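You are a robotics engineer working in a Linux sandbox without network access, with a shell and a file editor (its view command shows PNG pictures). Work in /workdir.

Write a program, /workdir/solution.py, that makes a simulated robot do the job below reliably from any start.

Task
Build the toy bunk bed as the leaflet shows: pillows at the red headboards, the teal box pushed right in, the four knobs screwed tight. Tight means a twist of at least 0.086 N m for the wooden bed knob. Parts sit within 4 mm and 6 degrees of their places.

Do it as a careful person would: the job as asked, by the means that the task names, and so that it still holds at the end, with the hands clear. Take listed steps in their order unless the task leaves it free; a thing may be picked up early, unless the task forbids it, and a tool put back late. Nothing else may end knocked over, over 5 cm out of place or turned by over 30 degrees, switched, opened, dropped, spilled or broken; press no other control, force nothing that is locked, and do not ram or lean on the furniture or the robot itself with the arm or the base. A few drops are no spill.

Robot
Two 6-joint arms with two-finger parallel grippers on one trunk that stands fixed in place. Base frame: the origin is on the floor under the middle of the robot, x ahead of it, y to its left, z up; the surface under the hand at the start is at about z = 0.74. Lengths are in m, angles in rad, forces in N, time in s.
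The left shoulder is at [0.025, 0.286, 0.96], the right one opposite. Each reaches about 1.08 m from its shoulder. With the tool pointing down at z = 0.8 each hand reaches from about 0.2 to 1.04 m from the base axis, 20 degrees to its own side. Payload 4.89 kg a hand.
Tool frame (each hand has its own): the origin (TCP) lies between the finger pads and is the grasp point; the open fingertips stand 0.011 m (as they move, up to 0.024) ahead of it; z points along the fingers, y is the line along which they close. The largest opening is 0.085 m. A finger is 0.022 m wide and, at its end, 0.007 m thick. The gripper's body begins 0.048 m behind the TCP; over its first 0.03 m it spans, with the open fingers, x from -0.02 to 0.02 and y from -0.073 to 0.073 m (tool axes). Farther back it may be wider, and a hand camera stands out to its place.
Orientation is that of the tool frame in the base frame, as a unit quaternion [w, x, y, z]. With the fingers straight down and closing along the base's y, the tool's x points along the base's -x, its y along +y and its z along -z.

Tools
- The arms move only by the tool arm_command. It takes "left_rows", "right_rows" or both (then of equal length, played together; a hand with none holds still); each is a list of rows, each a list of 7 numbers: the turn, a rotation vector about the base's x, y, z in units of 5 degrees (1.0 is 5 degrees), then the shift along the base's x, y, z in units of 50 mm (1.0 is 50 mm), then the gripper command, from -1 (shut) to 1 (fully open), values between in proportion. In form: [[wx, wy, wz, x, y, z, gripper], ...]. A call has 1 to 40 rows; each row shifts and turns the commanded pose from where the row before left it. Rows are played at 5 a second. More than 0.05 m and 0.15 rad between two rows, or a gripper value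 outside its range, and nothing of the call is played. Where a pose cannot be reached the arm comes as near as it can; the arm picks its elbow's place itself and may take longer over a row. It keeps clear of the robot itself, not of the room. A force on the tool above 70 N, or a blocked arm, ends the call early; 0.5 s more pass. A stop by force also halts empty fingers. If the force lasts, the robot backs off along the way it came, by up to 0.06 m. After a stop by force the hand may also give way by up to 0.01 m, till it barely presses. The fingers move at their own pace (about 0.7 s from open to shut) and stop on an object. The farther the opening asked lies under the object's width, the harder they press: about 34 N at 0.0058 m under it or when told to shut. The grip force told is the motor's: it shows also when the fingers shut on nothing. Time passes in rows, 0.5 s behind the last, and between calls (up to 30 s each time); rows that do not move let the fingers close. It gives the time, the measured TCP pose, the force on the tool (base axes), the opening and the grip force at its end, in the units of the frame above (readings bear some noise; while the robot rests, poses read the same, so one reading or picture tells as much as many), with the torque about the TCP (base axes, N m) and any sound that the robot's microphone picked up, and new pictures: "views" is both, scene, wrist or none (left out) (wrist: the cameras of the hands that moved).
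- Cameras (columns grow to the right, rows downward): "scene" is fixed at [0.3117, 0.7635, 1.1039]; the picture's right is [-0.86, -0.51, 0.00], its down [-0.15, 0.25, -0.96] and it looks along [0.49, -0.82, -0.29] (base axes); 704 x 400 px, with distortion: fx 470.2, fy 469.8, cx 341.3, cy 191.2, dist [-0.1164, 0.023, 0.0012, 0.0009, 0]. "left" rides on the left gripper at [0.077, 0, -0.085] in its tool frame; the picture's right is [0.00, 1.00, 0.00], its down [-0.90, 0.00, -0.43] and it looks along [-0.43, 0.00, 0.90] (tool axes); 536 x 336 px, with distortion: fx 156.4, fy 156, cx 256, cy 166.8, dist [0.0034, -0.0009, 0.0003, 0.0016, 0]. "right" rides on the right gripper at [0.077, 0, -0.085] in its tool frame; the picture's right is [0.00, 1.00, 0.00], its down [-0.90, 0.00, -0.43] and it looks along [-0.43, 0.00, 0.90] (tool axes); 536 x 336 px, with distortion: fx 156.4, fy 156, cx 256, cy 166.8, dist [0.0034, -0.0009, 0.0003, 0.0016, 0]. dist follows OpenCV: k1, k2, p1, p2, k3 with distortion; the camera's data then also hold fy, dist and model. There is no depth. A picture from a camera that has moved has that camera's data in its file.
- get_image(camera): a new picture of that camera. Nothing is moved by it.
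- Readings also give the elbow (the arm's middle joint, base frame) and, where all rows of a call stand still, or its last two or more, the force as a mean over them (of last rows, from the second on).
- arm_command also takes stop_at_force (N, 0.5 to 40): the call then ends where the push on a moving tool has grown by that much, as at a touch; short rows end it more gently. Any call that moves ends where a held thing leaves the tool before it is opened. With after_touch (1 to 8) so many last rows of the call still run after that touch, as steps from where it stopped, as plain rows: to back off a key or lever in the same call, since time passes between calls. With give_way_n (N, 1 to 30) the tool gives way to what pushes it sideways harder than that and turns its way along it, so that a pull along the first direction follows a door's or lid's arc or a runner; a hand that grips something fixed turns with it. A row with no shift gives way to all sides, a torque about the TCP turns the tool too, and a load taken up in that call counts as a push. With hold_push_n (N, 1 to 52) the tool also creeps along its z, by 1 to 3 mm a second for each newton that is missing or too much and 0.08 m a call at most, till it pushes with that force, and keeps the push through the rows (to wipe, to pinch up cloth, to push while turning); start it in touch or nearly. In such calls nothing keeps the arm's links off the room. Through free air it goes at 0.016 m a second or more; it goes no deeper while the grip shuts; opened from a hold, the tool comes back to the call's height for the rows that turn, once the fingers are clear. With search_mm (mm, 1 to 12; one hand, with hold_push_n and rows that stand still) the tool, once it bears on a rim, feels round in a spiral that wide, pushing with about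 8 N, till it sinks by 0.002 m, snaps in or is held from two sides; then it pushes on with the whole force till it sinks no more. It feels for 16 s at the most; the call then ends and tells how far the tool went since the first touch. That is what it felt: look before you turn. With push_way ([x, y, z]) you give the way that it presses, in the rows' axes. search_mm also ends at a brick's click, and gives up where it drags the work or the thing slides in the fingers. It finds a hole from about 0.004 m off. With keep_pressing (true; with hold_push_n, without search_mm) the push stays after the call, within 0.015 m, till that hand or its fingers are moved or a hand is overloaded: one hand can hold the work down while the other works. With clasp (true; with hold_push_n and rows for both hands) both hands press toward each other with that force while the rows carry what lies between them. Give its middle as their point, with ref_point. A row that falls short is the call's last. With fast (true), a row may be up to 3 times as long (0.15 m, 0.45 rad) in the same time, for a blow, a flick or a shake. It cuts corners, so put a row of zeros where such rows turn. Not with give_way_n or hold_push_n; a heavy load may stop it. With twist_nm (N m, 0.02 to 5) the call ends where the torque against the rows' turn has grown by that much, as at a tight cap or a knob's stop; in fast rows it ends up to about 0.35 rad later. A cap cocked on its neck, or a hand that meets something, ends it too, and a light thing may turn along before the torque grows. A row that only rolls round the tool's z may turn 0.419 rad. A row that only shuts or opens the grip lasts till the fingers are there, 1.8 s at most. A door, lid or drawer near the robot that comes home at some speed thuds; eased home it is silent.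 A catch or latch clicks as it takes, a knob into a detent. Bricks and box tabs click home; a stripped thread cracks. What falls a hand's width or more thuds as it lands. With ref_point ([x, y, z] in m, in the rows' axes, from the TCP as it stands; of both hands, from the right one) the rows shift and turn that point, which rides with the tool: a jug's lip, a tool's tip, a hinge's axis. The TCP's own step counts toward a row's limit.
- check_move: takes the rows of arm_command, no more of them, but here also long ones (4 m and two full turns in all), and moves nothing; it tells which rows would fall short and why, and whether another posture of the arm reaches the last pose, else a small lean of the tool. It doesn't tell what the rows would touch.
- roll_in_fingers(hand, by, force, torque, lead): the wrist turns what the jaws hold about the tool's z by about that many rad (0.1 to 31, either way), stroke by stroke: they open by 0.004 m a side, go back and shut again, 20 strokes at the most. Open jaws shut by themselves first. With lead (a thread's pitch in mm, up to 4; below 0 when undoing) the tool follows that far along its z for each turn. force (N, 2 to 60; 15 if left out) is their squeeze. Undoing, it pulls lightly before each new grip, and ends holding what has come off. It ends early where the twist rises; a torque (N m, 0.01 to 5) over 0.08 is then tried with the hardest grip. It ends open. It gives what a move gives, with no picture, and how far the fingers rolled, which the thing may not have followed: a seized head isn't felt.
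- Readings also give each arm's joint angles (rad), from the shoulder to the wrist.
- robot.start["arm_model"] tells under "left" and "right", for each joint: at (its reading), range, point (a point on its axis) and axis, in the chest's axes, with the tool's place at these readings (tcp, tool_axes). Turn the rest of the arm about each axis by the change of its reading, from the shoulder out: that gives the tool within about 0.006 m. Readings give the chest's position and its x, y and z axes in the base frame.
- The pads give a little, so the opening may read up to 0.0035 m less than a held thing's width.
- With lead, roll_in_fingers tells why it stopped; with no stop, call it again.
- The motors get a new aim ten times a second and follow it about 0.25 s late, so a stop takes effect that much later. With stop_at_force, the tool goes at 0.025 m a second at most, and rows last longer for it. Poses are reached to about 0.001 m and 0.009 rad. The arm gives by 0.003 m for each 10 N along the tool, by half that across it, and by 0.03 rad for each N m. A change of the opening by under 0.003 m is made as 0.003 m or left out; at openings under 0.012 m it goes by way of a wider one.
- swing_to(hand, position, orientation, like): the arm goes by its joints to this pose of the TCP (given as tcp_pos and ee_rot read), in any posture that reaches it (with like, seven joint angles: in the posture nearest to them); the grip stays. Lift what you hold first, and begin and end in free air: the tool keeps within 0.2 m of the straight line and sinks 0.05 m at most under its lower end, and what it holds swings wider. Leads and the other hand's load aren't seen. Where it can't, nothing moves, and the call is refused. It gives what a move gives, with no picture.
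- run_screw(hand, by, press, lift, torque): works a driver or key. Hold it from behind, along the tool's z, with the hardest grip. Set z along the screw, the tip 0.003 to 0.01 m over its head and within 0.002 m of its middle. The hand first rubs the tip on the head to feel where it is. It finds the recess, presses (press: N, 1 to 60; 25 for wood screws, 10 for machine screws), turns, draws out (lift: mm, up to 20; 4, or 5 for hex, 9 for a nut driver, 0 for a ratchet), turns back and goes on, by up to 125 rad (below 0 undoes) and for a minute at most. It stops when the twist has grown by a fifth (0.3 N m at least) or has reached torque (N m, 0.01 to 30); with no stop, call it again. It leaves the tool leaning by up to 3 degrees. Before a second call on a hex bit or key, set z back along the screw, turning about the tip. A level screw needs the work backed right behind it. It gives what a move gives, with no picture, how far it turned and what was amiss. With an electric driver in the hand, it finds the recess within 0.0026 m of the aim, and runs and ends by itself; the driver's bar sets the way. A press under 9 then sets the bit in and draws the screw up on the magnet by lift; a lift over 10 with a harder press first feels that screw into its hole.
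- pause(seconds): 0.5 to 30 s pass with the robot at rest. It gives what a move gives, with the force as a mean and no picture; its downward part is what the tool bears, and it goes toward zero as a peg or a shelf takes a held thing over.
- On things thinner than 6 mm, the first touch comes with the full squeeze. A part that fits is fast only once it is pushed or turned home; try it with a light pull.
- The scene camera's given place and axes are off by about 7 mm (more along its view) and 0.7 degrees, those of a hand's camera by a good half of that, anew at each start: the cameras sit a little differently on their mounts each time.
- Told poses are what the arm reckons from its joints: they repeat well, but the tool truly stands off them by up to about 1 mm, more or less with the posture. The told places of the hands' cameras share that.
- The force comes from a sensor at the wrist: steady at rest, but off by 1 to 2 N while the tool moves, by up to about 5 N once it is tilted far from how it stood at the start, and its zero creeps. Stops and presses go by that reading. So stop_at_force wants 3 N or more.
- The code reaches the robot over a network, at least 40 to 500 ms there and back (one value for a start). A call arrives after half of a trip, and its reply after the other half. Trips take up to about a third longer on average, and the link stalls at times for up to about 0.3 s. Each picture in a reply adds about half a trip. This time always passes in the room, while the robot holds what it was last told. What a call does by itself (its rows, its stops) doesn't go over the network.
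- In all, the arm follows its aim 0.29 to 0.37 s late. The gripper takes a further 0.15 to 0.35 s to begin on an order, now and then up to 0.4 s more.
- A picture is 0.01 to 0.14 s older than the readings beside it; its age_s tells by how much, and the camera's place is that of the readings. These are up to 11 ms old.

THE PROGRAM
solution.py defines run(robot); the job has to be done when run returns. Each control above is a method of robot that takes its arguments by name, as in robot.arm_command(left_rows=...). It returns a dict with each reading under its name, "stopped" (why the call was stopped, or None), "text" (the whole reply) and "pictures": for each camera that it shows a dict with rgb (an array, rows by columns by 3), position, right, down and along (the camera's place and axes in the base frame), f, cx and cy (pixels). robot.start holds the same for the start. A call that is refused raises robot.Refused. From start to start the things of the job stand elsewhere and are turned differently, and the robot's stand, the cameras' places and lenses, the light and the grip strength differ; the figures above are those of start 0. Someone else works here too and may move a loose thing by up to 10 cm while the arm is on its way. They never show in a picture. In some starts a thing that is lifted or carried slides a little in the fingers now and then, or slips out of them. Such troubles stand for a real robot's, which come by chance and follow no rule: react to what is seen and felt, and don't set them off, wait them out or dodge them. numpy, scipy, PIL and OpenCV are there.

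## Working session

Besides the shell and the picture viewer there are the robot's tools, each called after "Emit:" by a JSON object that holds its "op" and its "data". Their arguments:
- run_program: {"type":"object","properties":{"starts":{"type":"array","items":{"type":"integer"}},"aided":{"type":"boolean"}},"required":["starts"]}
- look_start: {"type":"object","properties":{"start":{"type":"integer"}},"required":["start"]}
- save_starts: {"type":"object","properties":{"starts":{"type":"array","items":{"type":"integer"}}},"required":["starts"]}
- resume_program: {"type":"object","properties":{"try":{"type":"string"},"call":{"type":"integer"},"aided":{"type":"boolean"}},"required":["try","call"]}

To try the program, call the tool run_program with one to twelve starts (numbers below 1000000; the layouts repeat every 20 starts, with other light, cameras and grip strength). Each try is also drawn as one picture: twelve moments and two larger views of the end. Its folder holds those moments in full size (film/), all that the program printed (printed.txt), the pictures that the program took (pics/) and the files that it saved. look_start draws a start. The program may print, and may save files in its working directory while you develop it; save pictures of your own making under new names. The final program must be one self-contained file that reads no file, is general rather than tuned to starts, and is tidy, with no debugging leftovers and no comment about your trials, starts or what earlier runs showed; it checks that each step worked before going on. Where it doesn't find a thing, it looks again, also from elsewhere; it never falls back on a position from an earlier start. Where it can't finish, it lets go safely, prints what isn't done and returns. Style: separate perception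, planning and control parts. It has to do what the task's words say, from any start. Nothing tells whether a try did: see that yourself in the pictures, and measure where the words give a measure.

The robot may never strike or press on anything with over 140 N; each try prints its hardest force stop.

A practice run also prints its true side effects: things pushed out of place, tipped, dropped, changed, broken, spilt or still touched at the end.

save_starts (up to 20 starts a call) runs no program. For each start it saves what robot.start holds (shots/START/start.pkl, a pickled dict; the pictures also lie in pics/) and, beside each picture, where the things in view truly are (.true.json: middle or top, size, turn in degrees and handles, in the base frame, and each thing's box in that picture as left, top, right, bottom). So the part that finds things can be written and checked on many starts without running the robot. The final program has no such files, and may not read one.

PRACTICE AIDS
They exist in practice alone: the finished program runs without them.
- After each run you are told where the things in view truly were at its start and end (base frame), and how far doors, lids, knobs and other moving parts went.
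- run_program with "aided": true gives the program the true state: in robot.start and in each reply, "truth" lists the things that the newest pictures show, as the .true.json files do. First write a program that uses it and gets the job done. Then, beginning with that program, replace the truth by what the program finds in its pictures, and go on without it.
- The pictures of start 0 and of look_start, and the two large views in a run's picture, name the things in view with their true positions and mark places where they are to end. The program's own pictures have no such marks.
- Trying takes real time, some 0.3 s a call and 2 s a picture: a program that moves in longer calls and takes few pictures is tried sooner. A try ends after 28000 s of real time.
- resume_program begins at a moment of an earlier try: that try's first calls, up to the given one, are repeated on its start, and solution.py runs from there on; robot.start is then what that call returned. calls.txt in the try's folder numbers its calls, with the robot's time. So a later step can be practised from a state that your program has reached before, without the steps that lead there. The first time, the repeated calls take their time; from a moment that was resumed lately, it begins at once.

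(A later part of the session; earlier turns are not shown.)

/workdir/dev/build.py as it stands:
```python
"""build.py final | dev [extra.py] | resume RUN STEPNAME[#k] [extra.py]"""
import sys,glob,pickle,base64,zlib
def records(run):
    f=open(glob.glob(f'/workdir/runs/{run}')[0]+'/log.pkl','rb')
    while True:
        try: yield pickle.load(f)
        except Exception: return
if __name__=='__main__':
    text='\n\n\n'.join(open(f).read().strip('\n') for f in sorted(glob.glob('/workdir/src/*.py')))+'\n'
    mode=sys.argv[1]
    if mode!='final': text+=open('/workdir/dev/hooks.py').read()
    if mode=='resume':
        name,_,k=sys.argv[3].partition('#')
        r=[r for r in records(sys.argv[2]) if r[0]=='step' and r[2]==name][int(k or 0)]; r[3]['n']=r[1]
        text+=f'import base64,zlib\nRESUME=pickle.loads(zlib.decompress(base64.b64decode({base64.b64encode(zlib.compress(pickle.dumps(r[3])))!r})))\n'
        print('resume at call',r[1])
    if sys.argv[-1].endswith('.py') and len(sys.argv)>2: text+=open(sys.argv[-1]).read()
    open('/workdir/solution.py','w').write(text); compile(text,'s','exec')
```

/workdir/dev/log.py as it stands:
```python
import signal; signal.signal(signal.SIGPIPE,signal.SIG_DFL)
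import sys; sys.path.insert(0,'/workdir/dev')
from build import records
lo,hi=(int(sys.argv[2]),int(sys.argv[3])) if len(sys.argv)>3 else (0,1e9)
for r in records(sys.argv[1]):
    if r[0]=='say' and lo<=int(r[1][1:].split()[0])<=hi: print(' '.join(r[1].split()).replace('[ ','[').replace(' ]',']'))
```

Emit:
{"op": "run_program", "data": {"starts": [38,39,41,43,47,49,53,57], "aided": true}}

```text
start 38: the program ran to its end; ended at 1332 s after 620 calls; force stops 0; side effects: none; picture: runs/022_start38/film.png
truly, at the start (base frame, m): lower toy bunk middle [0.755, 0.121, 0.779], turned 93.0 degrees; upper toy bunk middle [0.843, 0.345, 0.765], turned -90.0 degrees; blue toy mattress middle [0.636, 0.239, 0.76], turned 98.0 degrees; yellow toy mattress middle [0.742, 0.345, 0.76], turned -90.0 degrees; toy bed post middle [0.875, -0.065, 0.81], turned -82.0 degrees; toy bed post middle [0.881, -0.112, 0.81], turned -82.0 degrees; toy bed post middle [0.888, -0.16, 0.81], turned -82.0 degrees; toy bed post middle [0.895, -0.207, 0.81], turned -82.0 degrees; long guard rail middle [0.811, -0.128, 0.775], turned -82.0 degrees; short guard rail middle [0.753, -0.111, 0.775], turned -82.0 degrees; toy ladder middle [0.839, -0.253, 0.83], turned -82.0 degrees; toy bed box middle [0.744, -0.253, 0.773], turned -82.0 degrees; wooden bed knob middle [0.634, -0.107, 0.782], turned -82.0 degrees; wooden bed knob middle [0.643, -0.167, 0.782], turned -82.0 degrees; wooden bed knob middle [0.651, -0.226, 0.782], turned -82.0 degrees; wooden bed knob middle [0.66, -0.286, 0.782], turned -82.0 degrees
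truly, at the end (base frame, m): lower toy bunk middle [0.502, 0.034, 0.779], turned -93.0 degrees; upper toy bunk middle [0.511, 0.033, 0.884], turned -93.0 degrees; blue toy mattress middle [0.51, 0.035, 0.79], turned -94.0 degrees; yellow toy mattress middle [0.511, 0.033, 0.892], turned -93.0 degrees; toy bed post middle [0.55, 0.118, 0.831], turned 174.0 degrees; toy bed post middle [0.54, -0.054, 0.831], turned 174.0 degrees; toy bed post middle [0.482, 0.122, 0.831], turned -96.0 degrees; toy bed post middle [0.472, -0.05, 0.831], turned -97.0 degrees; long guard rail middle [0.548, 0.031, 0.898], turned 87.0 degrees; short guard rail middle [0.475, 0.066, 0.898], turned -93.0 degrees; toy ladder middle [0.457, -0.009, 0.827], turned 87.0 degrees; toy bed box middle [0.501, 0.074, 0.75], turned -93.0 degrees; wooden bed knob middle [0.55, 0.118, 0.905], turned 47.0 degrees; wooden bed knob middle [0.54, -0.054, 0.905], turned 16.0 degrees; wooden bed knob middle [0.482, 0.122, 0.905], turned 43.0 degrees; wooden bed knob middle [0.472, -0.05, 0.905], turned 111.0 degrees
lower bunk: done
teal box: done
blue mattress: done
back head post: done
back foot post: done
front head post: the post slipped out of the fingers; looking again
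front head post: done
front foot post: done
upper bunk: done
back head knob: done
back foot knob: done
front head knob: done
front foot knob: done
yellow mattress: done
long rail: done
short rail: done
ladder: done
The bunk bed is built.
sim 1332 s, cpu 131 s, calls 620

start 39: the program ran to its end; ended at 1428 s after 600 calls; force stops 0; side effects: none; picture: runs/022_start39/film.png
truly, at the start (base frame, m): lower toy bunk middle [0.749, 0.092, 0.779], turned -104.0 degrees; upper toy bunk middle [0.845, 0.356, 0.765], turned -89.0 degrees; blue toy mattress middle [0.611, 0.278, 0.76], turned 32.0 degrees; yellow toy mattress middle [0.739, 0.426, 0.76], turned -82.0 degrees; toy bed post middle [0.884, -0.087, 0.81], turned -95.0 degrees; toy bed post middle [0.879, -0.135, 0.81], turned -95.0 degrees; toy bed post middle [0.875, -0.182, 0.81], turned -95.0 degrees; toy bed post middle [0.87, -0.23, 0.81], turned -95.0 degrees; long guard rail middle [0.807, -0.133, 0.775], turned -95.0 degrees; short guard rail middle [0.755, -0.103, 0.775], turned -95.0 degrees; toy ladder middle [0.805, -0.261, 0.83], turned -95.0 degrees; toy bed box middle [0.712, -0.239, 0.773], turned -95.0 degrees; wooden bed knob middle [0.64, -0.072, 0.782], turned -95.0 degrees; wooden bed knob middle [0.635, -0.132, 0.782], turned -95.0 degrees; wooden bed knob middle [0.629, -0.191, 0.782], turned -95.0 degrees; wooden bed knob middle [0.623, -0.251, 0.782], turned -95.0 degrees
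truly, at the end (base frame, m): lower toy bunk middle [0.537, 0.027, 0.779], turned -89.0 degrees; upper toy bunk middle [0.545, 0.027, 0.884], turned -89.0 degrees; blue toy mattress middle [0.545, 0.028, 0.79], turned -89.0 degrees; yellow toy mattress middle [0.545, 0.027, 0.892], turned -89.0 degrees; toy bed post middle [0.578, 0.113, 0.831], turned 179.0 degrees; toy bed post middle [0.58, -0.059, 0.831], turned 178.0 degrees; toy bed post middle [0.51, 0.112, 0.831], turned 178.0 degrees; toy bed post middle [0.512, -0.06, 0.831], turned -92.0 degrees; long guard rail middle [0.582, 0.028, 0.898], turned 91.0 degrees; short guard rail middle [0.507, 0.056, 0.898], turned -89.0 degrees; toy ladder middle [0.495, -0.02, 0.827], turned -89.0 degrees; toy bed box middle [0.534, 0.068, 0.75], turned -89.0 degrees; wooden bed knob middle [0.578, 0.113, 0.905], turned -46.0 degrees; wooden bed knob middle [0.58, -0.059, 0.905], turned -1.0 degrees; wooden bed knob middle [0.51, 0.112, 0.905], turned 74.0 degrees; wooden bed knob middle [0.512, -0.06, 0.905], turned 31.0 degrees
lower bunk: done
teal box: done
blue mattress: done
back head post: done
back foot post: done
front head post: the post isn't where it was; looking again
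front head post: done
front foot post: done
upper bunk: done
back head knob: done
back foot knob: done
front head knob: done
front foot knob: done
yellow mattress: done
long rail: done
short rail: done
ladder: done
The bunk bed is built.
sim 1428 s, cpu 122 s, calls 600

start 41: the program ran to its end; ended at 1268 s after 602 calls; force stops 0; side effects: none; picture: runs/022_start41/film.png
truly, at the start (base frame, m): lower toy bunk middle [0.702, 0.007, 0.779], turned -72.0 degrees; upper toy bunk middle [0.735, 0.248, 0.765], turned -89.0 degrees; blue toy mattress middle [0.515, 0.146, 0.76], turned 103.0 degrees; yellow toy mattress middle [0.634, 0.246, 0.76], turned -89.0 degrees; toy bed post middle [0.777, -0.161, 0.81], turned -94.0 degrees; toy bed post middle [0.773, -0.209, 0.81], turned -94.0 degrees; toy bed post middle [0.769, -0.257, 0.81], turned -94.0 degrees; toy bed post middle [0.766, -0.305, 0.81], turned -94.0 degrees; long guard rail middle [0.701, -0.209, 0.775], turned -94.0 degrees; short guard rail middle [0.648, -0.179, 0.775], turned -94.0 degrees; toy ladder middle [0.701, -0.337, 0.83], turned -94.0 degrees; toy bed box middle [0.608, -0.317, 0.773], turned -94.0 degrees; wooden bed knob middle [0.533, -0.15, 0.782], turned -94.0 degrees; wooden bed knob middle [0.528, -0.21, 0.782], turned -94.0 degrees; wooden bed knob middle [0.524, -0.27, 0.782], turned -94.0 degrees; wooden bed knob middle [0.519, -0.33, 0.782], turned -94.0 degrees
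truly, at the end (base frame, m): lower toy bunk middle [0.404, -0.064, 0.779], turned -93.0 degrees; upper toy bunk middle [0.413, -0.064, 0.884], turned -93.0 degrees; blue toy mattress middle [0.413, -0.064, 0.79], turned -93.0 degrees; yellow toy mattress middle [0.412, -0.064, 0.892], turned -93.0 degrees; toy bed post middle [0.45, 0.02, 0.831], turned 175.0 degrees; toy bed post middle [0.442, -0.152, 0.831], turned 175.0 degrees; toy bed post middle [0.383, 0.023, 0.831], turned 175.0 degrees; toy bed post middle [0.375, -0.149, 0.831], turned -96.0 degrees; long guard rail middle [0.45, -0.066, 0.898], turned 87.0 degrees; short guard rail middle [0.377, -0.032, 0.898], turned -93.0 degrees; toy ladder middle [0.359, -0.108, 0.827], turned 88.0 degrees; toy bed box middle [0.401, -0.024, 0.75], turned -93.0 degrees; wooden bed knob middle [0.45, 0.02, 0.905], turned 26.0 degrees; wooden bed knob middle [0.442, -0.152, 0.905], turned 30.0 degrees; wooden bed knob middle [0.383, 0.023, 0.905], turned 29.0 degrees; wooden bed knob middle [0.375, -0.149, 0.905], turned 9.0 degrees
lower bunk: done
teal box: done
blue mattress: done
back head post: done
back foot post: done
front head post: done
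front foot post: done
upper bunk: done
back head knob: done
back foot knob: done
front head knob: done
front foot knob: the knob isn't where it was; looking again
front foot knob: done
yellow mattress: done
long rail: done
short rail: done
ladder: done
The bunk bed is built.
sim 1268 s, cpu 116 s, calls 602

start 43: the program ran to its end; ended at 1206 s after 625 calls; force stops 0; side effects: none; picture: runs/022_start43/film.png
truly, at the start (base frame, m): lower toy bunk middle [0.819, 0.048, 0.779], turned 119.0 degrees; upper toy bunk middle [0.84, 0.314, 0.765], turned -85.0 degrees; blue toy mattress middle [0.598, 0.236, 0.759], turned 163.0 degrees; yellow toy mattress middle [0.739, 0.306, 0.76], turned -85.0 degrees; toy bed post middle [0.876, -0.116, 0.81], turned -85.0 degrees; toy bed post middle [0.88, -0.164, 0.81], turned -85.0 degrees; toy bed post middle [0.885, -0.212, 0.81], turned -85.0 degrees; toy bed post middle [0.889, -0.26, 0.81], turned -85.0 degrees; long guard rail middle [0.809, -0.176, 0.775], turned -85.0 degrees; short guard rail middle [0.752, -0.156, 0.775], turned -85.0 degrees; toy ladder middle [0.831, -0.302, 0.83], turned -85.0 degrees; toy bed box middle [0.736, -0.298, 0.773], turned -85.0 degrees; wooden bed knob middle [0.634, -0.147, 0.782], turned -85.0 degrees; wooden bed knob middle [0.639, -0.207, 0.782], turned -85.0 degrees; wooden bed knob middle [0.645, -0.266, 0.782], turned -85.0 degrees; wooden bed knob middle [0.65, -0.326, 0.782], turned -85.0 degrees
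truly, at the end (base frame, m): lower toy bunk middle [0.513, 0.028, 0.779], turned -92.0 degrees; upper toy bunk middle [0.521, 0.028, 0.884], turned -92.0 degrees; blue toy mattress middle [0.521, 0.028, 0.79], turned -92.0 degrees; yellow toy mattress middle [0.521, 0.028, 0.892], turned -92.0 degrees; toy bed post middle [0.558, 0.113, 0.831], turned 175.0 degrees; toy bed post middle [0.552, -0.059, 0.831], turned 175.0 degrees; toy bed post middle [0.49, 0.115, 0.831], turned 175.0 degrees; toy bed post middle [0.484, -0.057, 0.831], turned -95.0 degrees; long guard rail middle [0.558, 0.027, 0.898], turned 88.0 degrees; short guard rail middle [0.485, 0.059, 0.898], turned -92.0 degrees; toy ladder middle [0.469, -0.017, 0.827], turned 88.0 degrees; toy bed box middle [0.51, 0.069, 0.75], turned -92.0 degrees; wooden bed knob middle [0.558, 0.113, 0.905], turned 41.0 degrees; wooden bed knob middle [0.552, -0.059, 0.905], turned 14.0 degrees; wooden bed knob middle [0.49, 0.115, 0.905], turned 44.0 degrees; wooden bed knob middle [0.484, -0.057, 0.905], turned 35.0 degrees
lower bunk: done
teal box: done
blue mattress: done
back head post: the post slipped out of the fingers; looking again
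back head post: done
back foot post: done
front head post: done
front foot post: done
upper bunk: done
back head knob: done
back foot knob: done
front head knob: done
front foot knob: done
yellow mattress: done
long rail: done
short rail: done
ladder: done
The bunk bed is built.
sim 1206 s, cpu 85 s, calls 625

start 47: the program ran to its end; ended at 572 s after 214 calls; force stops 0; side effects: none; picture: runs/022_start47/film.png
truly, at the start (base frame, m): lower toy bunk middle [0.562, 0.006, 0.779], turned -30.0 degrees; upper toy bunk middle [0.69, 0.241, 0.765], turned -91.0 degrees; blue toy mattress middle [0.45, 0.294, 0.76], turned -51.0 degrees; yellow toy mattress middle [0.589, 0.242, 0.76], turned -91.0 degrees; toy bed post middle [0.713, -0.144, 0.81], turned -86.0 degrees; toy bed post middle [0.716, -0.192, 0.81], turned -86.0 degrees; toy bed post middle [0.719, -0.24, 0.81], turned -86.0 degrees; toy bed post middle [0.722, -0.288, 0.81], turned -86.0 degrees; long guard rail middle [0.645, -0.201, 0.775], turned -86.0 degrees; short guard rail middle [0.588, -0.18, 0.775], turned -86.0 degrees; toy ladder middle [0.663, -0.328, 0.83], turned -86.0 degrees; toy bed box middle [0.568, -0.321, 0.773], turned -86.0 degrees; wooden bed knob middle [0.47, -0.167, 0.782], turned -86.0 degrees; wooden bed knob middle [0.474, -0.227, 0.782], turned -86.0 degrees; wooden bed knob middle [0.478, -0.287, 0.782], turned -86.0 degrees; wooden bed knob middle [0.481, -0.347, 0.782], turned -86.0 degrees
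truly, at the end (base frame, m): lower toy bunk middle [0.618, -0.021, 0.779], turned -97.0 degrees; upper toy bunk middle [0.69, 0.241, 0.765], turned -91.0 degrees; blue toy mattress middle [0.45, 0.294, 0.76], turned -51.0 degrees; yellow toy mattress middle [0.589, 0.242, 0.76], turned -91.0 degrees; toy bed post middle [0.713, -0.144, 0.81], turned -86.0 degrees; toy bed post middle [0.716, -0.192, 0.81], turned -86.0 degrees; toy bed post middle [0.719, -0.24, 0.81], turned -86.0 degrees; toy bed post middle [0.722, -0.288, 0.81], turned -86.0 degrees; long guard rail middle [0.645, -0.201, 0.775], turned -86.0 degrees; short guard rail middle [0.588, -0.18, 0.775], turned -86.0 degrees; toy ladder middle [0.663, -0.328, 0.83], turned -86.0 degrees; toy bed box middle [0.569, 0.035, 0.75], turned -144.0 degrees; wooden bed knob middle [0.47, -0.167, 0.782], turned -86.0 degrees; wooden bed knob middle [0.474, -0.227, 0.782], turned -86.0 degrees; wooden bed knob middle [0.478, -0.287, 0.782], turned -86.0 degrees; wooden bed knob middle [0.481, -0.347, 0.782], turned -86.0 degrees
lower bunk: done
teal box: the right hand fell short; looking again
teal box: the box doesn't go right in; looking again
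teal box: no hand can get at the teal box as it lies; looking again
teal box: no hand can get at the teal box as it lies; looking again
teal box: no hand can get at the teal box as it lies; looking again
teal box: no hand can get at the teal box as it lies; looking again
Giving up: the teal box could not be fitted. Not done: teal box, blue mattress, back head post, back foot post, front head post, front foot post, upper bunk, back head knob, back foot knob, front head knob, front foot knob, yellow mattress, long rail, short rail, ladder.
sim 572 s, cpu 277 s, calls 214

start 49: the program ran to its end; ended at 1293 s after 593 calls; force stops 0; side effects: none; picture: runs/022_start49/film.png
truly, at the start (base frame, m): lower toy bunk middle [0.611, 0.094, 0.779], turned -173.0 degrees; upper toy bunk middle [0.731, 0.356, 0.765], turned -88.0 degrees; blue toy mattress middle [0.515, 0.303, 0.76], turned 63.0 degrees; yellow toy mattress middle [0.63, 0.353, 0.76], turned -88.0 degrees; toy bed post middle [0.771, -0.047, 0.81], turned -96.0 degrees; toy bed post middle [0.767, -0.095, 0.81], turned -96.0 degrees; toy bed post middle [0.762, -0.142, 0.81], turned -96.0 degrees; toy bed post middle [0.757, -0.19, 0.81], turned -96.0 degrees; long guard rail middle [0.695, -0.092, 0.775], turned -96.0 degrees; short guard rail middle [0.642, -0.062, 0.775], turned -96.0 degrees; toy ladder middle [0.692, -0.221, 0.83], turned -96.0 degrees; toy bed box middle [0.599, -0.198, 0.773], turned -96.0 degrees; wooden bed knob middle [0.528, -0.03, 0.782], turned -96.0 degrees; wooden bed knob middle [0.522, -0.09, 0.782], turned -96.0 degrees; wooden bed knob middle [0.516, -0.15, 0.782], turned -96.0 degrees; wooden bed knob middle [0.51, -0.209, 0.782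], turned -96.0 degrees
truly, at the end (base frame, m): lower toy bunk middle [0.403, 0.091, 0.779], turned -93.0 degrees; upper toy bunk middle [0.412, 0.09, 0.884], turned -94.0 degrees; blue toy mattress middle [0.412, 0.091, 0.79], turned -93.0 degrees; yellow toy mattress middle [0.411, 0.091, 0.892], turned -94.0 degrees; toy bed post middle [0.451, 0.174, 0.831], turned -95.0 degrees; toy bed post middle [0.44, 0.002, 0.831], turned 176.0 degrees; toy bed post middle [0.383, 0.178, 0.831], turned -94.0 degrees; toy bed post middle [0.373, 0.006, 0.831], turned -91.0 degrees; long guard rail middle [0.449, 0.088, 0.898], turned 87.0 degrees; short guard rail middle [0.377, 0.122, 0.898], turned -93.0 degrees; toy ladder middle [0.358, 0.048, 0.827], turned -93.0 degrees; toy bed box middle [0.401, 0.132, 0.75], turned -93.0 degrees; wooden bed knob middle [0.451, 0.174, 0.905], turned 8.0 degrees; wooden bed knob middle [0.44, 0.002, 0.905], turned 31.0 degrees; wooden bed knob middle [0.383, 0.178, 0.905], turned 29.0 degrees; wooden bed knob middle [0.373, 0.006, 0.905], turned 21.0 degrees
lower bunk: done
teal box: done
blue mattress: done
back head post: done
back foot post: done
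front head post: done
front foot post: done
upper bunk: done
back head knob: done
back foot knob: done
front head knob: done
front foot knob: done
yellow mattress: done
long rail: done
short rail: done
ladder: done
The bunk bed is built.
sim 1293 s, cpu 65 s, calls 593

start 53: the program ran to its end; ended at 1194 s after 606 calls; force stops 0; side effects: none; picture: runs/022_start53/film.png
truly, at the start (base frame, m): lower toy bunk middle [0.794, -0.003, 0.779], turned -39.0 degrees; upper toy bunk middle [0.84, 0.233, 0.765], turned -98.0 degrees; blue toy mattress middle [0.608, 0.315, 0.76], turned -179.0 degrees; yellow toy mattress middle [0.74, 0.247, 0.76], turned -98.0 degrees; toy bed post middle [0.874, -0.164, 0.81], turned -85.0 degrees; toy bed post middle [0.878, -0.212, 0.81], turned -85.0 degrees; toy bed post middle [0.883, -0.26, 0.81], turned -85.0 degrees; toy bed post middle [0.888, -0.308, 0.81], turned -85.0 degrees; long guard rail middle [0.807, -0.224, 0.775], turned -85.0 degrees; short guard rail middle [0.75, -0.204, 0.775], turned -85.0 degrees; toy ladder middle [0.829, -0.35, 0.83], turned -85.0 degrees; toy bed box middle [0.734, -0.346, 0.773], turned -85.0 degrees; wooden bed knob middle [0.632, -0.196, 0.782], turned -85.0 degrees; wooden bed knob middle [0.637, -0.255, 0.782], turned -85.0 degrees; wooden bed knob middle [0.643, -0.315, 0.782], turned -85.0 degrees; wooden bed knob middle [0.649, -0.375, 0.782], turned -85.0 degrees
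truly, at the end (base frame, m): lower toy bunk middle [0.508, 0.007, 0.779], turned -91.0 degrees; upper toy bunk middle [0.517, 0.007, 0.884], turned -91.0 degrees; blue toy mattress middle [0.517, 0.007, 0.79], turned -91.0 degrees; yellow toy mattress middle [0.516, 0.007, 0.892], turned -91.0 degrees; toy bed post middle [0.549, -0.08, 0.831], turned 176.0 degrees; toy bed post middle [0.484, 0.093, 0.831], turned -4.0 degrees; toy bed post middle [0.481, -0.078, 0.831], turned -91.0 degrees; long guard rail middle [0.553, 0.007, 0.898], turned 89.0 degrees; short guard rail middle [0.48, 0.038, 0.898], turned -91.0 degrees; toy ladder middle [0.465, -0.039, 0.827], turned 89.0 degrees; toy bed box middle [0.505, 0.047, 0.75], turned -91.0 degrees; wooden bed knob middle [0.552, 0.092, 0.905], turned 44.0 degrees; wooden bed knob middle [0.549, -0.08, 0.905], turned 41.0 degrees; wooden bed knob middle [0.484, 0.093, 0.905], turned 103.0 degrees; wooden bed knob middle [0.481, -0.078, 0.905], turned 104.0 degrees; plain toy board middle [0.753, 0.245, 0.744], turned -98.0 degrees
lower bunk: done
teal box: done
blue mattress: done
back head post: done
back foot post: done
front head post: done
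front foot post: done
upper bunk: done
back head knob: done
back foot knob: done
front head knob: done
front foot knob: done
yellow mattress: done
long rail: done
short rail: done
ladder: done
The bunk bed is built.
sim 1194 s, cpu 101 s, calls 606

start 57: the program ran to its end; ended at 1185 s after 571 calls; force stops 0; side effects: none; picture: runs/022_start57/film.png
truly, at the start (base frame, m): lower toy bunk middle [0.73, 0.057, 0.779], turned -173.0 degrees; upper toy bunk middle [0.793, 0.295, 0.765], turned -90.0 degrees; blue toy mattress middle [0.563, 0.274, 0.76], turned -52.0 degrees; yellow toy mattress middle [0.686, 0.375, 0.76], turned -97.0 degrees; toy bed post middle [0.811, -0.108, 0.81], turned -97.0 degrees; toy bed post middle [0.805, -0.155, 0.81], turned -97.0 degrees; toy bed post middle [0.8, -0.203, 0.81], turned -97.0 degrees; toy bed post middle [0.794, -0.251, 0.81], turned -97.0 degrees; long guard rail middle [0.733, -0.152, 0.775], turned -97.0 degrees; short guard rail middle [0.682, -0.121, 0.775], turned -97.0 degrees; toy ladder middle [0.728, -0.28, 0.83], turned -97.0 degrees; toy bed box middle [0.636, -0.256, 0.773], turned -97.0 degrees; wooden bed knob middle [0.568, -0.087, 0.782], turned -97.0 degrees; wooden bed knob middle [0.561, -0.147, 0.782], turned -97.0 degrees; wooden bed knob middle [0.554, -0.206, 0.782], turned -97.0 degrees; wooden bed knob middle [0.547, -0.266, 0.782], turned -97.0 degrees
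truly, at the end (base frame, m): lower toy bunk middle [0.451, 0.081, 0.779], turned -91.0 degrees; upper toy bunk middle [0.459, 0.081, 0.884], turned -91.0 degrees; blue toy mattress middle [0.459, 0.082, 0.79], turned -91.0 degrees; yellow toy mattress middle [0.46, 0.08, 0.892], turned -92.0 degrees; toy bed post middle [0.495, 0.166, 0.831], turned 176.0 degrees; toy bed post middle [0.492, -0.006, 0.831], turned 176.0 degrees; toy bed post middle [0.427, 0.168, 0.831], turned -93.0 degrees; toy bed post middle [0.424, -0.004, 0.831], turned -94.0 degrees; long guard rail middle [0.497, 0.081, 0.898], turned 89.0 degrees; short guard rail middle [0.423, 0.112, 0.898], turned -91.0 degrees; toy ladder middle [0.408, 0.036, 0.827], turned -92.0 degrees; wooden bed knob middle [0.495, 0.166, 0.905], turned 32.0 degrees; wooden bed knob middle [0.492, -0.006, 0.905], turned 28.0 degrees; wooden bed knob middle [0.427, 0.168, 0.905], turned 33.0 degrees; wooden bed knob middle [0.424, -0.004, 0.905], turned 71.0 degrees; drilled toy board middle [0.678, -0.191, 0.751], turned -97.0 degrees
lower bunk: done
teal box: done
blue mattress: done
back head post: done
back foot post: done
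front head post: done
front foot post: done
upper bunk: done
back head knob: done
back foot knob: done
front head knob: done
front foot knob: done
yellow mattress: done
long rail: done
short rail: done
ladder: done
The bunk bed is built.
sim 1185 s, cpu 53 s, calls 571
```

```bash
cd /workdir && python3 dev/log.py 022_start47 | cut -c1-190 | sed -n 1,140p
```

```text
[3 3s] > r 10 [500.6 -149.9 1080.7] F [0.3 0.5 -0.4] T 0.0 o 85.3
[6 6s] > l 2 [500. 220.6 1079.6] F [0.6 -0.6 -0.2] T 0.05 o 85.3
[7 7s] > r 2 [500.7 -150.1 1080.7] F [0.3 0.5 -0.3] T -0.01 o 85.3
[8 8s] > r 4 [461.4 -198.1 1019.8] F [0.5 1.2 0.1] T -0.01 o 85.3
[11 13s] > r 18 [561.9 -198.5 1019.5] F [-0.1 -0.2 0.9] T 0.02 o 85.3
[14 17s] > r 17 [622.2 -198.1 1019.9] F [0.5 -0.7 1.2] T -0.03 o 85.3
[17 21s] > r 18 [563.3 -177.6 1020.] F [0. 0.1 -0.1] T 0.01 o 85.3
[19 21s] STEP lower bunk
[19 21s] PICK lower bunk left at [-26.4 -0. -0. 86.4] to [-22.4 -0. 0. 22.4] tool [-86. -0. 74.5] open 22
[20 44s] > r 17 [405.8 -158.6 959.7] F [0.3 0.6 -0.3] T 0.0 o 85.3
[21 46s] > r 1 [405.8 -158.6 959.7] F [0.2 0.8 -0.1] T -0.01 o 15.6
[22 48s] > l 11 [491.4 56. 884.3] F [-0.5 -0.2 -0.1] T 0.01 o 85.3
[23 50s] > l 1 [491.5 56. 884.3] F [-0.3 -0.3 -0.1] T 0.01 o 22.0
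[24 50s] locate lower bunk True like 0.52 moved [0.8 0.2] tilt 0.1 err [0.6 -0. 0.2] yaw 0.1 truetilt 0 0.6s
[25 55s] > l 15 5 [492.7 55.7 815.1] F [-0.3 0.2 0.1] T 0.03 o 22.0
[26 55s] locate lower bunk True like 0.42 moved [0.9 0.4] tilt 0.5 err [0.2 0.3 1.] yaw 0.2 truetilt 0 0.1s
[27 56s] > l 2 5 [492.5 56.5 815.9] F [-0.2 0.3 0.2] T 0.02 o 22.0
[28 57s] > l 1 [492.4 56.6 815.8] F [-0.6 0.4 0.4] T 0.04 o 8.0
[29 59s] > l 5 20 [492.4 56.5 831.] F [-0.3 0.3 -3.1] T -0.02 o 8.0
[30 62s] > l 15 [520.9 86.5 844.5] F [-0.7 0.3 -2.8] T 0.01 o 8.0
[32 62s] follow_load lower bunk True like 0.51 moved [1.1 0.7] tilt 0.9 err [0. -0.7 2.] yaw 0.7 truetilt 1 3.3s
[33 68s] > l 6 5 [520.3 86.7 824.1] F [-0.1 0.2 -2.4] T 0.01 o 8.0
[34 70s] > l 7 4 [520.1 86.8 816.2] F [-0.2 -0.4 -1.1] T -0.01 o 8.0 stopped in row 7 (left hand): FORCE
[35 71s] > l 1 [520.4 86.9 815.6] F [0.1 0.3 0.3] T 0.01 o 16.4
[36 74s] > l 11 10 [520.2 86.9 861.3] F [-0.2 0.3 -0.5] T 0.0 o 16.4
[38 74s] locate lower bunk True like 0.62 moved [0.8 0.4] tilt 0.2 err [-0.2 -0.9 0.3] yaw 0.6 truetilt 0 0.1s
[38 74s] STEP teal box
[38 74s] PICK teal box left at [-51.3 -8.7 12.3 54.3] to [-36.9 -12. 8.9 35.6] tool [-0. -23.6 26.2] open 70
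[39 80s] > r 35 [284.6 -423.4 1034.5] F [-0.1 0.5 0.] T -0.01 o 15.6 right hand out of reach, approached as far as the arm can: row 27 (row 27: the arm would meet the robot's body; short by 
[39 80s] TROUBLE the right hand fell short
[40 82s] > l 7 [519.8 87.3 1020.5] F [0.2 0.5 -0.9] T 0.01 o 16.4
[41 83s] > r 1 [284.8 -423.4 1034.5] F [-0.2 0.7 0.2] T -0.01 o 15.6
[42 84s] > l 2 [519.8 87.2 1020.2] F [-0.1 0.1 -0.3] T 0.0 o 16.4
[43 85s] > r 1 [284.8 -423.4 1034.5] F [0. 0.6 0.1] T -0.01 o 15.6
[44 89s] > r 18 [468.2 -260. 1019.3] F [-0.1 0.9 -0.4] T -0.02 o 15.6
[47 94s] > r 19 [568.6 -259.6 1018.6] F [0.1 0. 0.4] T 0.01 o 15.6
[50 98s] > r 17 [628.6 -259.7 1020.8] F [0. -0.6 0.5] T -0.03 o 15.6
[53 102s] > r 18 [568.9 -239.1 1020.3] F [0.7 0.1 0.3] T 0.02 o 15.6
[55 102s] locate drilled board True like 0.69 moved [0.6 0.] tilt 0.0 0.2s
[55 102s] locate plain board True like 0.57 moved [1. 0.1] tilt 0.2 0.1s
[55 102s] locate lower bunk True like 0.70 moved [0.6 0.1] tilt 0.1 err [0. -1.4 0.3] yaw 0.5 truetilt 0 0.2s
[55 102s] locate upper bunk True like 0.37 moved [2.2 0.7] tilt 0.7 err [-0.8 -2.1 2.6] yaw 0.2 truetilt 0 8.4s
[55 102s] locate ladder True like 0.68 moved [0.7 0.3] tilt 0.2 err [0.3 0.5 -0.5] yaw 0.4 truetilt 0 0.1s
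[55 102s] locate blue mattress True like 0.42 moved [3.9 0.4] tilt 7.5 err [-0.9 -2.8 -0.1] yaw 0.4 truetilt 7 0.1s
[55 102s] locate yellow mattress True like 0.60 moved [3.5 0.7] tilt 2.5 err [-0.9 -2.2 1.2] yaw -0.3 truetilt 0 0.1s
[55 102s] locate post True like 0.56 moved [0.3 0.7] tilt 0.2 err [0. 0.5 0.7] yaw 0.5 truetilt 0 0.1s
[55 102s] locate post True like 0.52 moved [0.3 0.5] tilt 0.3 err [0.2 0.9 0.7] yaw 0.4 truetilt 0 0.1s
[55 102s] locate post True like 0.52 moved [0.3 0.6] tilt 0.3 err [0.3 1. 0.7] yaw 1.1 truetilt 0 4.3s
[55 102s] locate post True like 0.48 moved [0.3 0.3] tilt 0.2 err [0.5 1.4 0.7] yaw -0.2 truetilt 0 4.7s
[55 102s] locate long rail True like 0.66 moved [0.6 0.4] tilt 0.4 err [-0.3 -0.1 0.9] yaw -0.3 truetilt 0 0.1s
[55 102s] locate short rail True like 0.74 moved [0.7 0.7] tilt 0.6 err [0.1 0.2 0.7] yaw -0.2 truetilt 0 0.1s
[55 102s] locate knob True like 0.75 moved [0.6 0.1] tilt 0.1 err [0.4 -0.3 0.7] yaw -3.2 truetilt 0 0.1s
[55 102s] locate knob True like 0.70 moved [0.6 0.1] tilt 0.1 err [0.4 0.1 0.6] yaw -4.2 truetilt 0 0.1s
[55 102s] locate knob True like 0.72 moved [0.7 0.2] tilt 0.2 err [0.3 0. 0.7] yaw -2.6 truetilt 0 0.1s
[55 102s] locate knob True like 0.72 moved [0.4 0.] tilt 0.0 err [1.2 0.4 0.6] yaw -4.0 truetilt 0 0.1s
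[55 102s] suspect teal box like 0.59 tilt 0 [568. -321.1 771.9] err [-0. -0.1 -1.1] yaw -0.3 truetilt 0 9.4s
[55 102s] locate teal box True like 0.55 moved [1. 0.2] tilt 0.6 err [0. -0.2 -0.1] yaw -0.3 truetilt 0 0.1s
[55 102s] STEP teal box
[55 102s] PICK teal box left at [-51.1 -8.9 11.7 54.] to [-36.9 -12. 8.9 35.5] tool [0. -23.6 26.1] open 70
[56 137s] > r 31 [319.5 -400.8 1048.9] F [0.5 0.1 0.1] T -0.01 o 15.6
[57 142s] > l 22 [548.9 -322.5 860.1] F [0.3 -0.6 -0.4] T 0.04 o 16.4
[58 144s] > l 1 [548.9 -322.5 860.2] F [0.4 -0.6 0.] T 0.05 o 70.4
[59 144s] locate teal box True like 0.36 moved [1.5 0.8] tilt 1.3 err [1.4 -0.7 -0.6] yaw -0.6 truetilt 0 0.4s
[60 148s] > l 16 5 [550.8 -322.2 789.5] F [0.3 -0.6 0.6] T 0.04 o 70.4
[61 148s] locate teal box True like 0.19 moved [0.6 1.] tilt 0.4 err [0.9 -0.9 -0.2] yaw -0.4 truetilt 0 0.0s
[62 149s] > l 2 5 [550. -323.8 789.6] F [0.3 -0.4 0.3] T 0.04 o 70.4
[63 151s] > l 1 [549.9 -323.9 789.8] F [0.1 -0.4 0.3] T 0.04 o 56.0
[64 153s] > l 5 20 [550. -323.9 804.9] F [0.3 -0.2 -0.7] T 0.02 o 56.0
[65 156s] > l 15 [403.5 40.1 796.1] F [0.7 -0.2 0.] T 0.04 o 56.0
[67 156s] locate lower bunk True like 0.52 moved [3.3 1.] tilt 0.2 err [-3.3 -1.5 0.3] yaw 1.5 truetilt 0 3.9s
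[67 156s] follow_load teal box True like 0.58 moved [3.6 1.6] tilt 1.5 err [1.9 -0.8 -2.5] yaw 0.3 truetilt 1 0.1s
[68 162s] > l 5 5 [397.9 38.7 782.2] F [0.4 -0.3 -0.1] T 0.04 o 56.0
[70 162s] locate lower bunk True like 0.50 moved [0.1 0.2] tilt 0.2 err [-3.8 -1.8 0.3] yaw 1.8 truetilt 0 3.9s
[70 162s] follow_load teal box True like 0.61 moved [0.6 0.2] tilt 0.2 err [2.2 -0.9 -3.3] yaw -0.5 truetilt 1 0.1s
[71 167s] > l 3 5 [396.8 38.5 776.3] F [0.3 -0.9 0.8] T 0.06 o 56.0
[72 169s] > l 4 4 [397.3 38.4 771.3] F [0.2 -0.3 0.3] T 0.04 o 56.0
[73 172s] > l 13 6 [441.1 38.6 771.7] F [-0.2 -0.5 -0.2] T 0.03 o 56.0
[74 174s] > l 1 [441.1 38.6 771.7] F [-0.1 -0.5 0.] T 0.03 o 64.8
[75 176s] > l 11 10 [440.6 38.6 816.2] F [-0.1 -0.5 -0.5] T 0.01 o 64.8
[76 182s] > r 25 [328.9 -206.9 960.4] F [-0.1 0.2 -0.3] T -0.01 o 15.6
[77 184s] > l 7 [387.9 38. 814.9] F [0.5 -0.7 0.1] T 0.07 o 64.8
[78 186s] > l 1 [387.9 37.9 815.] F [0.6 -0.7 0.4] T 0.07 o 0.0
[80 186s] locate lower bunk True like 0.52 moved [28.8 2.8] tilt 0.9 err [-0.7 0.5 1.2] yaw 0.1 truetilt 0 1.1s
[80 186s] follow_drawer teal box True like 0.45 moved [20. 1.1] tilt 0.9 err [22.3 0.2 0.] yaw 0.1 truetilt 0 0.4s
[81 190s] > l 9 8 [408.4 46.8 798.7] F [0. -0.7 0.2] T 0.09 o 0.0
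[82 192s] > l 9 8 [410. 46.2 776.9] F [0.7 -0.8 0.7] T 0.06 o 0.0 stopped in row 9 (left hand): FORCE
[83 194s] > l 17 8 [425.8 45.7 776.] F [0.9 -0.7 0.2] T 0.08 o 0.0 stopped in row 6 (left hand): FORCE
[84 196s] > l 10 8 [439.6 45.9 773.1] F [0.6 -0.5 0.1] T 0.06 o 0.0 stopped in row 6 (left hand): FORCE
[85 198s] > l 7 [453.8 44.7 813.6] F [0.6 -0.7 0.4] T 0.06 o 0.0
[87 198s] locate lower bunk True like 0.49 moved [32.7 2.1] tilt 0.5 err [-0.7 -0.2 0.7] yaw 0.9 truetilt 0 1.5s
[87 198s] follow_drawer teal box True like 0.30 moved [25.8 3.2] tilt 0.5 err [15.6 4.8 -0.2] yaw 14.0 truetilt 0 0.4s
[88 202s] > l 8 8 [435.3 32.7 798.8] F [-0.1 -0.7 0.3] T 0.08 o 0.0
[89 204s] > l 9 8 [435.3 33.9 772.7] F [0.5 -0.5 1.2] T 0.06 o 0.0 stopped in row 9 (left hand): FORCE
[90 207s] > l 17 8 [461.1 33.9 772.6] F [-0.2 -0.6 2.2] T 0.1 o 0.0 stopped in row 9 (left hand): FORCE
[91 208s] > l 7 8 [472.1 34.4 771.2] F [0.1 -0.8 0.4] T 0.08 o 0.0 stopped in row 5 (left hand): FORCE
[92 210s] > l 7 [479.9 32.9 813.5] F [0. -0.4 0.6] T 0.05 o 0.0
[94 210s] locate lower bunk True like 0.49 moved [35.3 5.4] tilt 0.5 err [-0.9 0.2 0.7] yaw 0.6 truetilt 0 1.3s
[94 210s] follow_drawer teal box True like 0.24 moved [27.4 4.3] tilt 0.5 err [16.4 0. -0.3] yaw 44.5 truetilt 0 0.4s
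[95 215s] > l 10 8 [469. 4.3 798.5] F [-0.1 -0.4 0.1] T 0.06 o 0.0
[96 217s] > l 9 8 [469.4 4. 777.8] F [0. -0.9 0.6] T 0.09 o 0.0 stopped in row 8 (left hand): FORCE
[97 218s] > l 15 8 [477.7 5.5 777.] F [0.6 -1. 0.4] T 0.08 o 0.0 stopped in row 4 (left hand): FORCE
[98 220s] > l 9 8 [485.8 5.4 775.2] F [0.3 -0.9 0.9] T 0.09 o 0.0 stopped in row 4 (left hand): FORCE
[99 222s] > l 7 [502.8 8.2 813.6] F [0.4 -0.6 0.] T 0.06 o 0.0
[101 222s] locate lower bunk True like 0.57 moved [11.5 0.1] tilt 0.6 err [-3.1 2. 0.8] yaw 0.8 truetilt 0 0.1s
[101 222s] follow_drawer teal box True like 0.26 moved [31.5 0.3] tilt 0.6 err [4.8 -6.4 -0.1] yaw 49.6 truetilt 0 0.4s
[102 225s] > l 9 8 [475.3 1.2 798.8] F [0.6 -1. 0.3] T 0.11 o 0.0
[103 228s] > l 9 8 [475.6 1.2 769.3] F [0.6 -0.9 0.4] T 0.09 o 0.0
[104 231s] > l 15 8 [529.9 6.7 769.1] F [-0.2 -1. 0.3] T 0.09 o 0.0
[105 233s] > l 5 8 [516.4 5.2 770.1] F [0.3 -0.9 0.4] T 0.08 o 0.0
[105 233s] TROUBLE the box doesn't go right in
[106 234s] > l 1 [516.3 5.2 770.] F [0.3 -0.7 0.4] T 0.08 o 14.9
[107 237s] > l 10 [516. 5.5 1038.7] F [0.7 -1. -0.1] T 0.09 o 14.9
[108 238s] > r 4 [328.5 -207.1 1029.6] F [0.4 0.6 -0.3] T 0.0 o 15.6
[109 239s] > l 2 [515.9 5.6 1039.6] F [0.7 -0.8 -0.1] T 0.07 o 14.9
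[110 240s] > r 2 [328.7 -207. 1029.3] F [0.5 0.5 -0.3] T 0.0 o 15.6
[111 243s] > r 12 [488.7 -186.7 1019.4] F [-0.3 1.3 -0.3] T -0.04 o 15.6
[114 248s] > r 18 [589.3 -186.9 1019.7] F [-0.1 0. 0.5] T 0.0 o 15.6
[117 252s] > r 17 [648.6 -187.1 1019.2] F [0.3 -0.9 0.8] T -0.01 o 15.6
[120 256s] > r 18 [589.1 -166.6 1020.] F [0.2 -0.2 0.5] T -0.03 o 15.6
[122 256s] locate drilled board True like 0.67 moved [0.4 0.1] tilt 0.1 0.2s
[122 256s] locate plain board True like 0.62 moved [0.7 0.1] tilt 0.2 0.1s
[122 256s] locate lower bunk True like 0.66 moved [23. 12.4] tilt 0.0 err [0.5 0.1 0.] yaw 0.6 truetilt 0 2.5s
[122 256s] locate upper bunk True like 0.50 moved [0.6 0.2] tilt 0.9 err [-1.1 -2.6 2.7] yaw 0.1 truetilt 0 0.1s
[122 256s] locate ladder True like 0.69 moved [0.4 0.2] tilt 0.3 err [0.7 0.4 -0.5] yaw 0.3 truetilt 0 0.1s
[122 256s] locate blue mattress True like 0.48 moved [1.2 0.4] tilt 7.3 err [0. -3.2 0.5] yaw 0.2 truetilt 7 0.1s
[122 256s] locate yellow mattress True like 0.58 moved [1.9 0.4] tilt 2.5 err [-0.7 -1.7 3.] yaw -0.1 truetilt 0 0.1s
[122 256s] locate post True like 0.56 moved [0.3 0.4] tilt 0.4 err [0.3 0.6 0.9] yaw 0.3 truetilt 0 0.0s
[122 256s] locate post True like 0.55 moved [0.3 0.6] tilt 0.2 err [0.4 0.8 0.9] yaw -0.2 truetilt 0 4.4s
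[122 256s] locate post True like 0.55 moved [0.3 1.] tilt 0.4 err [0.5 1. 0.9] yaw 0.1 truetilt 0 4.2s
[122 256s] locate post True like 0.56 moved [0.3 0.8] tilt 0.5 err [0.6 1.3 0.9] yaw -0.9 truetilt 0 4.1s
[122 256s] locate long rail True like 0.74 moved [0.4 0.4] tilt 0.8 err [-0. -0.1 1.3] yaw -0.3 truetilt 0 0.1s
[122 256s] locate short rail True like 0.78 moved [0.5 0.2] tilt 0.6 err [0.4 0.5 0.9] yaw -0.1 truetilt 0 0.1s
[122 256s] locate knob True like 0.74 moved [0.5 0.1] tilt 0.1 err [0.9 -0.3 0.8] yaw -3.2 truetilt 0 0.1s
[122 256s] locate knob True like 0.79 moved [0.6 0.2] tilt 0.2 err [0.9 0.2 0.8] yaw -4.2 truetilt 0 0.0s
[122 256s] locate knob True like 0.78 moved [0.5 0.1] tilt 0.1 err [0.8 -0.1 0.8] yaw -2.5 truetilt 0 0.0s
[122 256s] locate knob True like 0.76 moved [0.5 0.2] tilt 0.3 err [1.6 0.5 0.8] yaw -4.0 truetilt 0 0.0s
[122 256s] suspect teal box like 0.65 tilt 4 [578.9 26.2 748.5] err [8.9 -6.8 -1.5] yaw -178.4 truetilt 0 8.8s
[122 256s] locate teal box True like 0.33 moved [3.7 1.6] tilt 3.7 err [8.6 -6.8 2.3] yaw -179.9 truetilt 0 0.1s
[122 256s] STEP teal box
[122 256s] TROUBLE no hand can get at the teal box as it lies
```

View /workdir/runs/022_start47/film.png

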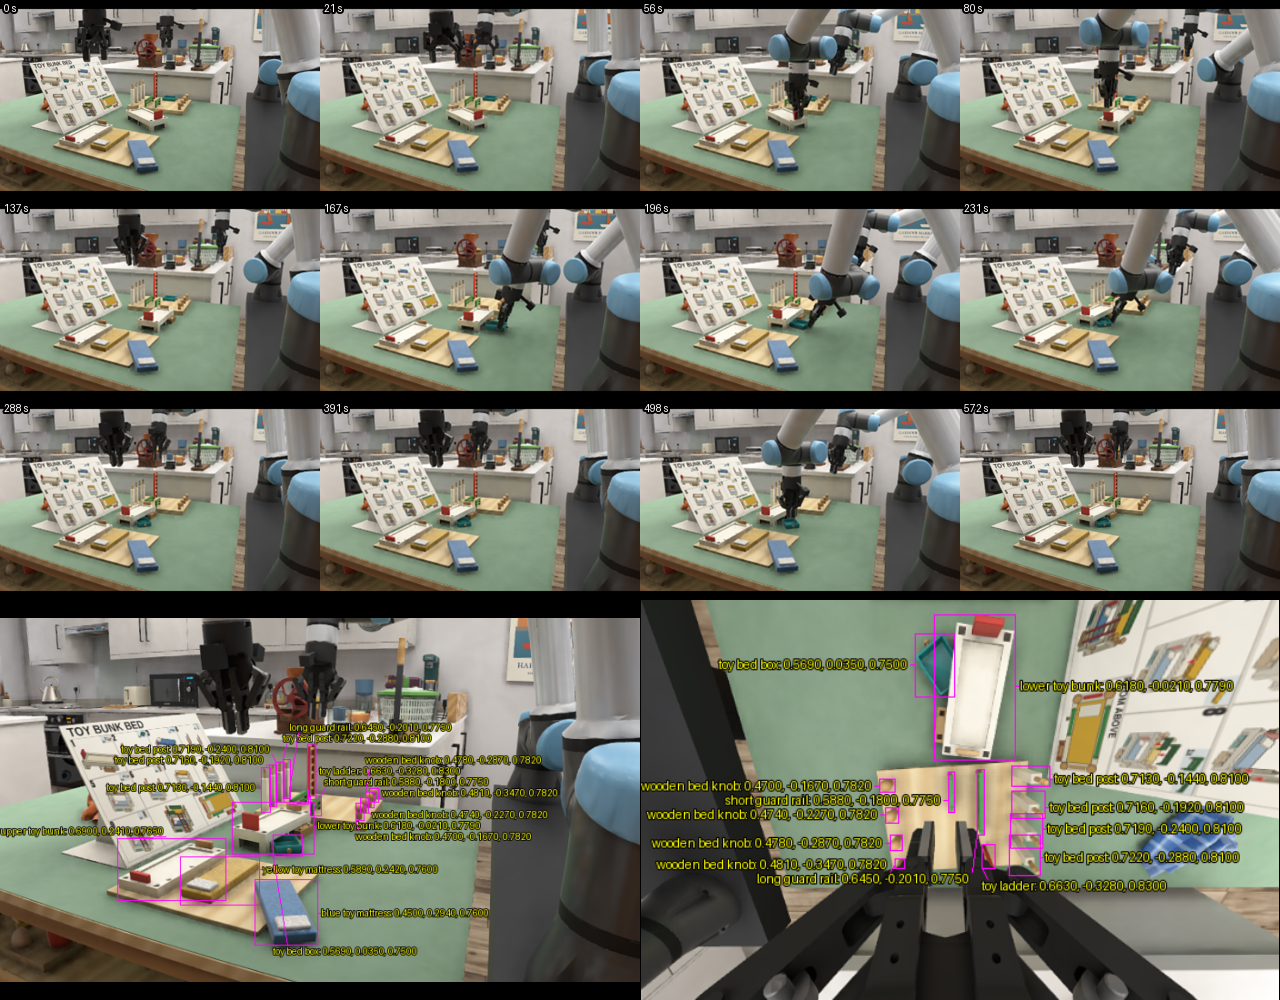

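```bash
cd /workdir && cat dev/replay.py dev/load.py && sed -n '/^def lower_bunk_shape/,/^def mattress_shape/p' src/20_shapes.py
```

```text
exec(open('/workdir/dev/load.py').read()); sys.path.insert(0,'/workdir/dev')
from build import records
from PIL import Image
KINDS={k.name:k for k in [*KIT,RACK,PLAIN_BOARD]}
class Log:
    def __init__(s,run):
        s.run=run; s.dir=glob.glob(f'/workdir/runs/{run}')[0]; s.R=list(records(run))
        s.pics={r[1]:r for r in s.R if r[0]=='pic'}; s.fits=[r for r in s.R if r[0]=='fit']; s.steps=[r for r in s.R if r[0]=='step']
        s.calls={r[1]:r for r in s.R if r[0]=='call'}
        s.files=dict(zip(sorted(s.pics),[f for f in sorted(glob.glob(s.dir+'/pics/*.png'),key=lambda f:int(os.path.basename(f).split('_')[0])) if int(os.path.basename(f).split('_')[0])>0][-len(s.pics):]))
    def scene(s,state,n):
        sc=Scene(); sc.things+=[Thing(KINDS[k],p) for k,p,_ in state]
        for t,(_,_,b) in zip(sc.things,state): t.base=None if b is None else sc.things[b]
        st=[r for r in s.steps if r[1]<=n] or s.steps; sc.table_votes+=st[-1][3]['votes']; sc.note_table([]); return sc
    def fit(s,r):
        _,n,name,i,vs,state,p0,corr,hands=r; sc=s.scene(state,n); cams={'left':Camera(),'right':Camera()}
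        for c,x in zip(cams.values(),corr): c.correction=x
        views=[]
        for k in vs:
            _,_,side,p,truth=s.pics[k]; st=s.calls[max(c for c in s.calls if c<k)][3] if min(s.calls)<k else None
            bl=[(gripper_shape(round(np.clip(st[h+'_opening']*1000,0,85))),qpose(st,h)) for h in cams] if st else []
            v=View({**p,'rgb':np.array(Image.open(s.files[k]).convert('RGB'))},cams[side],bl); v.truth=truth or []; v.name=f'{k}{side[0]}'; views.append(v)
        f=Finder(sc); f.calibrated=f.stock_known=True; t=sc.things[i]; t.after=t.pose; sc.move(t,p0)
        return f,t,views,hands
    def find(s,n,name=None,kind=None):
        return [r for r in s.fits if r[1]==n and name in (None,r[2]) and kind in (None,r[5][r[3]][0])][-1]
class FakeRobot:
    class Refused(Exception): pass
def builder_at(L,name,k=0):
    r=[r for r in L.steps if r[2]==name][k]; R=r[3]; rob=FakeRobot(); rob.start=R['start']; b=Builder(rob); sc=L.scene(R['things'],r[1])
    b.scene.things+=sc.things; b.scene.table_votes,b.scene.unknown=sc.table_votes,sc.unknown; b.finder.calibrated=b.finder.stock_known=True
    for h,c in zip(b.arms.hands,R['cams']): h.camera.correction,h.camera.table_colour,h.asked_opening,h.home=c
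    b.done={next(s for s in LEAFLET if s.name==n):b.scene.things[i] for n,i in R['done']}
    return b,next(s for s in LEAFLET if s.name==name)
import glob,pickle,time,sys,os
for _f in sorted(f[9:] for f in glob.glob('/workdir/src/*.py')):
    exec(compile(open('/workdir/'+_f).read(),_f,'exec'))
np.set_printoptions(precision=3,suppress=True,linewidth=170)
def qpose(st,h):
    q=st[h+'_ee_rot']; return frame(st[h+'_tcp_pos'],Rotation.from_quat([*q[1:],q[0]]).as_matrix())
def loadlog(run):
    cams={'left':Camera(),'right':Camera()}; V={}
    for l in pickle.load(open(f'/workdir/runs/{run}/log.pkl','rb')):
        v=View(l['pic'],cams[l['hand']],[(gripper_shape(round(l['st'][h+'_opening']*1000)),qpose(l['st'],h)) for h in cams]); v.st=l['st']; v.truth=l['truth']; v.name=l['name']; v.hand=l['hand']; V[l['name']]=v
    return V,cams
def truthpose(t,shape):
    return frame(t['centre'])@turn(Z,t['yaw'])@frame(-shape.middle)
def overlay(view,shape,pose,sc=4,others=(),pad=12,found=True,size=None):
    o=outline(shape,pose,view,others)
    px=view.project(transform(pose,shape.corners)); lo=np.clip(px.min(0)-pad,0,view.size-2).astype(int); hi=np.clip(px.max(0)+pad,lo+2,view.size).astype(int)
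    if size: sc=min(size[0]/(hi-lo)[0],size[1]/(hi-lo)[1],8)
    im=cv2.resize(view.rgb[lo[1]:hi[1],lo[0]:hi[0],::-1].astype(np.uint8),None,fx=sc,fy=sc,interpolation=cv2.INTER_CUBIC)
    P=lambda p:tuple(np.round(((p-lo+0.5)*sc-0.5)*16).astype(int))
    for p,a,_ in zip(*o.drawn(pose,view)): cv2.line(im,P(p-a*.5),P(p+a*.5),(255,0,255),1,cv2.LINE_AA,4)
    cv2.putText(im,getattr(view,'name',''),(3,12),0,0.4,(0,0,255),1)
    return im
def sheet(ims,path,width=1500):
    rows=[[]]
    for m in ims:
        if sum(k.shape[1] for k in rows[-1])+m.shape[1]>width and rows[-1]: rows.append([])
        rows[-1].append(m)
    rows=[np.hstack([cv2.copyMakeBorder(m,0,max(k.shape[0] for k in r)-m.shape[0],0,2,0) for m in r]) for r in rows]
    W=max(r.shape[1] for r in rows)
    cv2.imwrite(path,np.vstack([cv2.copyMakeBorder(r,0,2,0,W-r.shape[1],0) for r in rows]))
def lower_bunk_shape():
    legs = [block((x - 9, x + 9), (y - 9, y + 9), (0, 22), WHITE) for x, y in POST_HOLES]
    guides = [block(x, 42.5, (0, 22), WHITE) for x in ((-75, -69.5), (-10.5, -5))]
    step = block((16, 76), (-60, -43), (0, STEP_TOP), WOOD)
    holes = [square_hole(x, y, LOWER_TOP, 5.3) for x, y in POST_HOLES]
    return Shape(bunk_frame(22, LOWER_TOP, 78, 59.5) + legs + guides + [step],
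                 holes + [square_hole(x, -51, STEP_TOP, 4.5) for x in (26, 66)])


def upper_bunk_shape():
    holes = [round_hole(x, y, 16, 4.5) for x, y in POST_HOLES]
    holes += [round_hole(x, y, 16, 3.25) for x, y in ((-60, -37), (0, -37), (-56, 37), (56, 37))]
    return Shape(bunk_frame(0, UPPER_TOP, 33, 33), holes)


def mattress_shape(paint):
```

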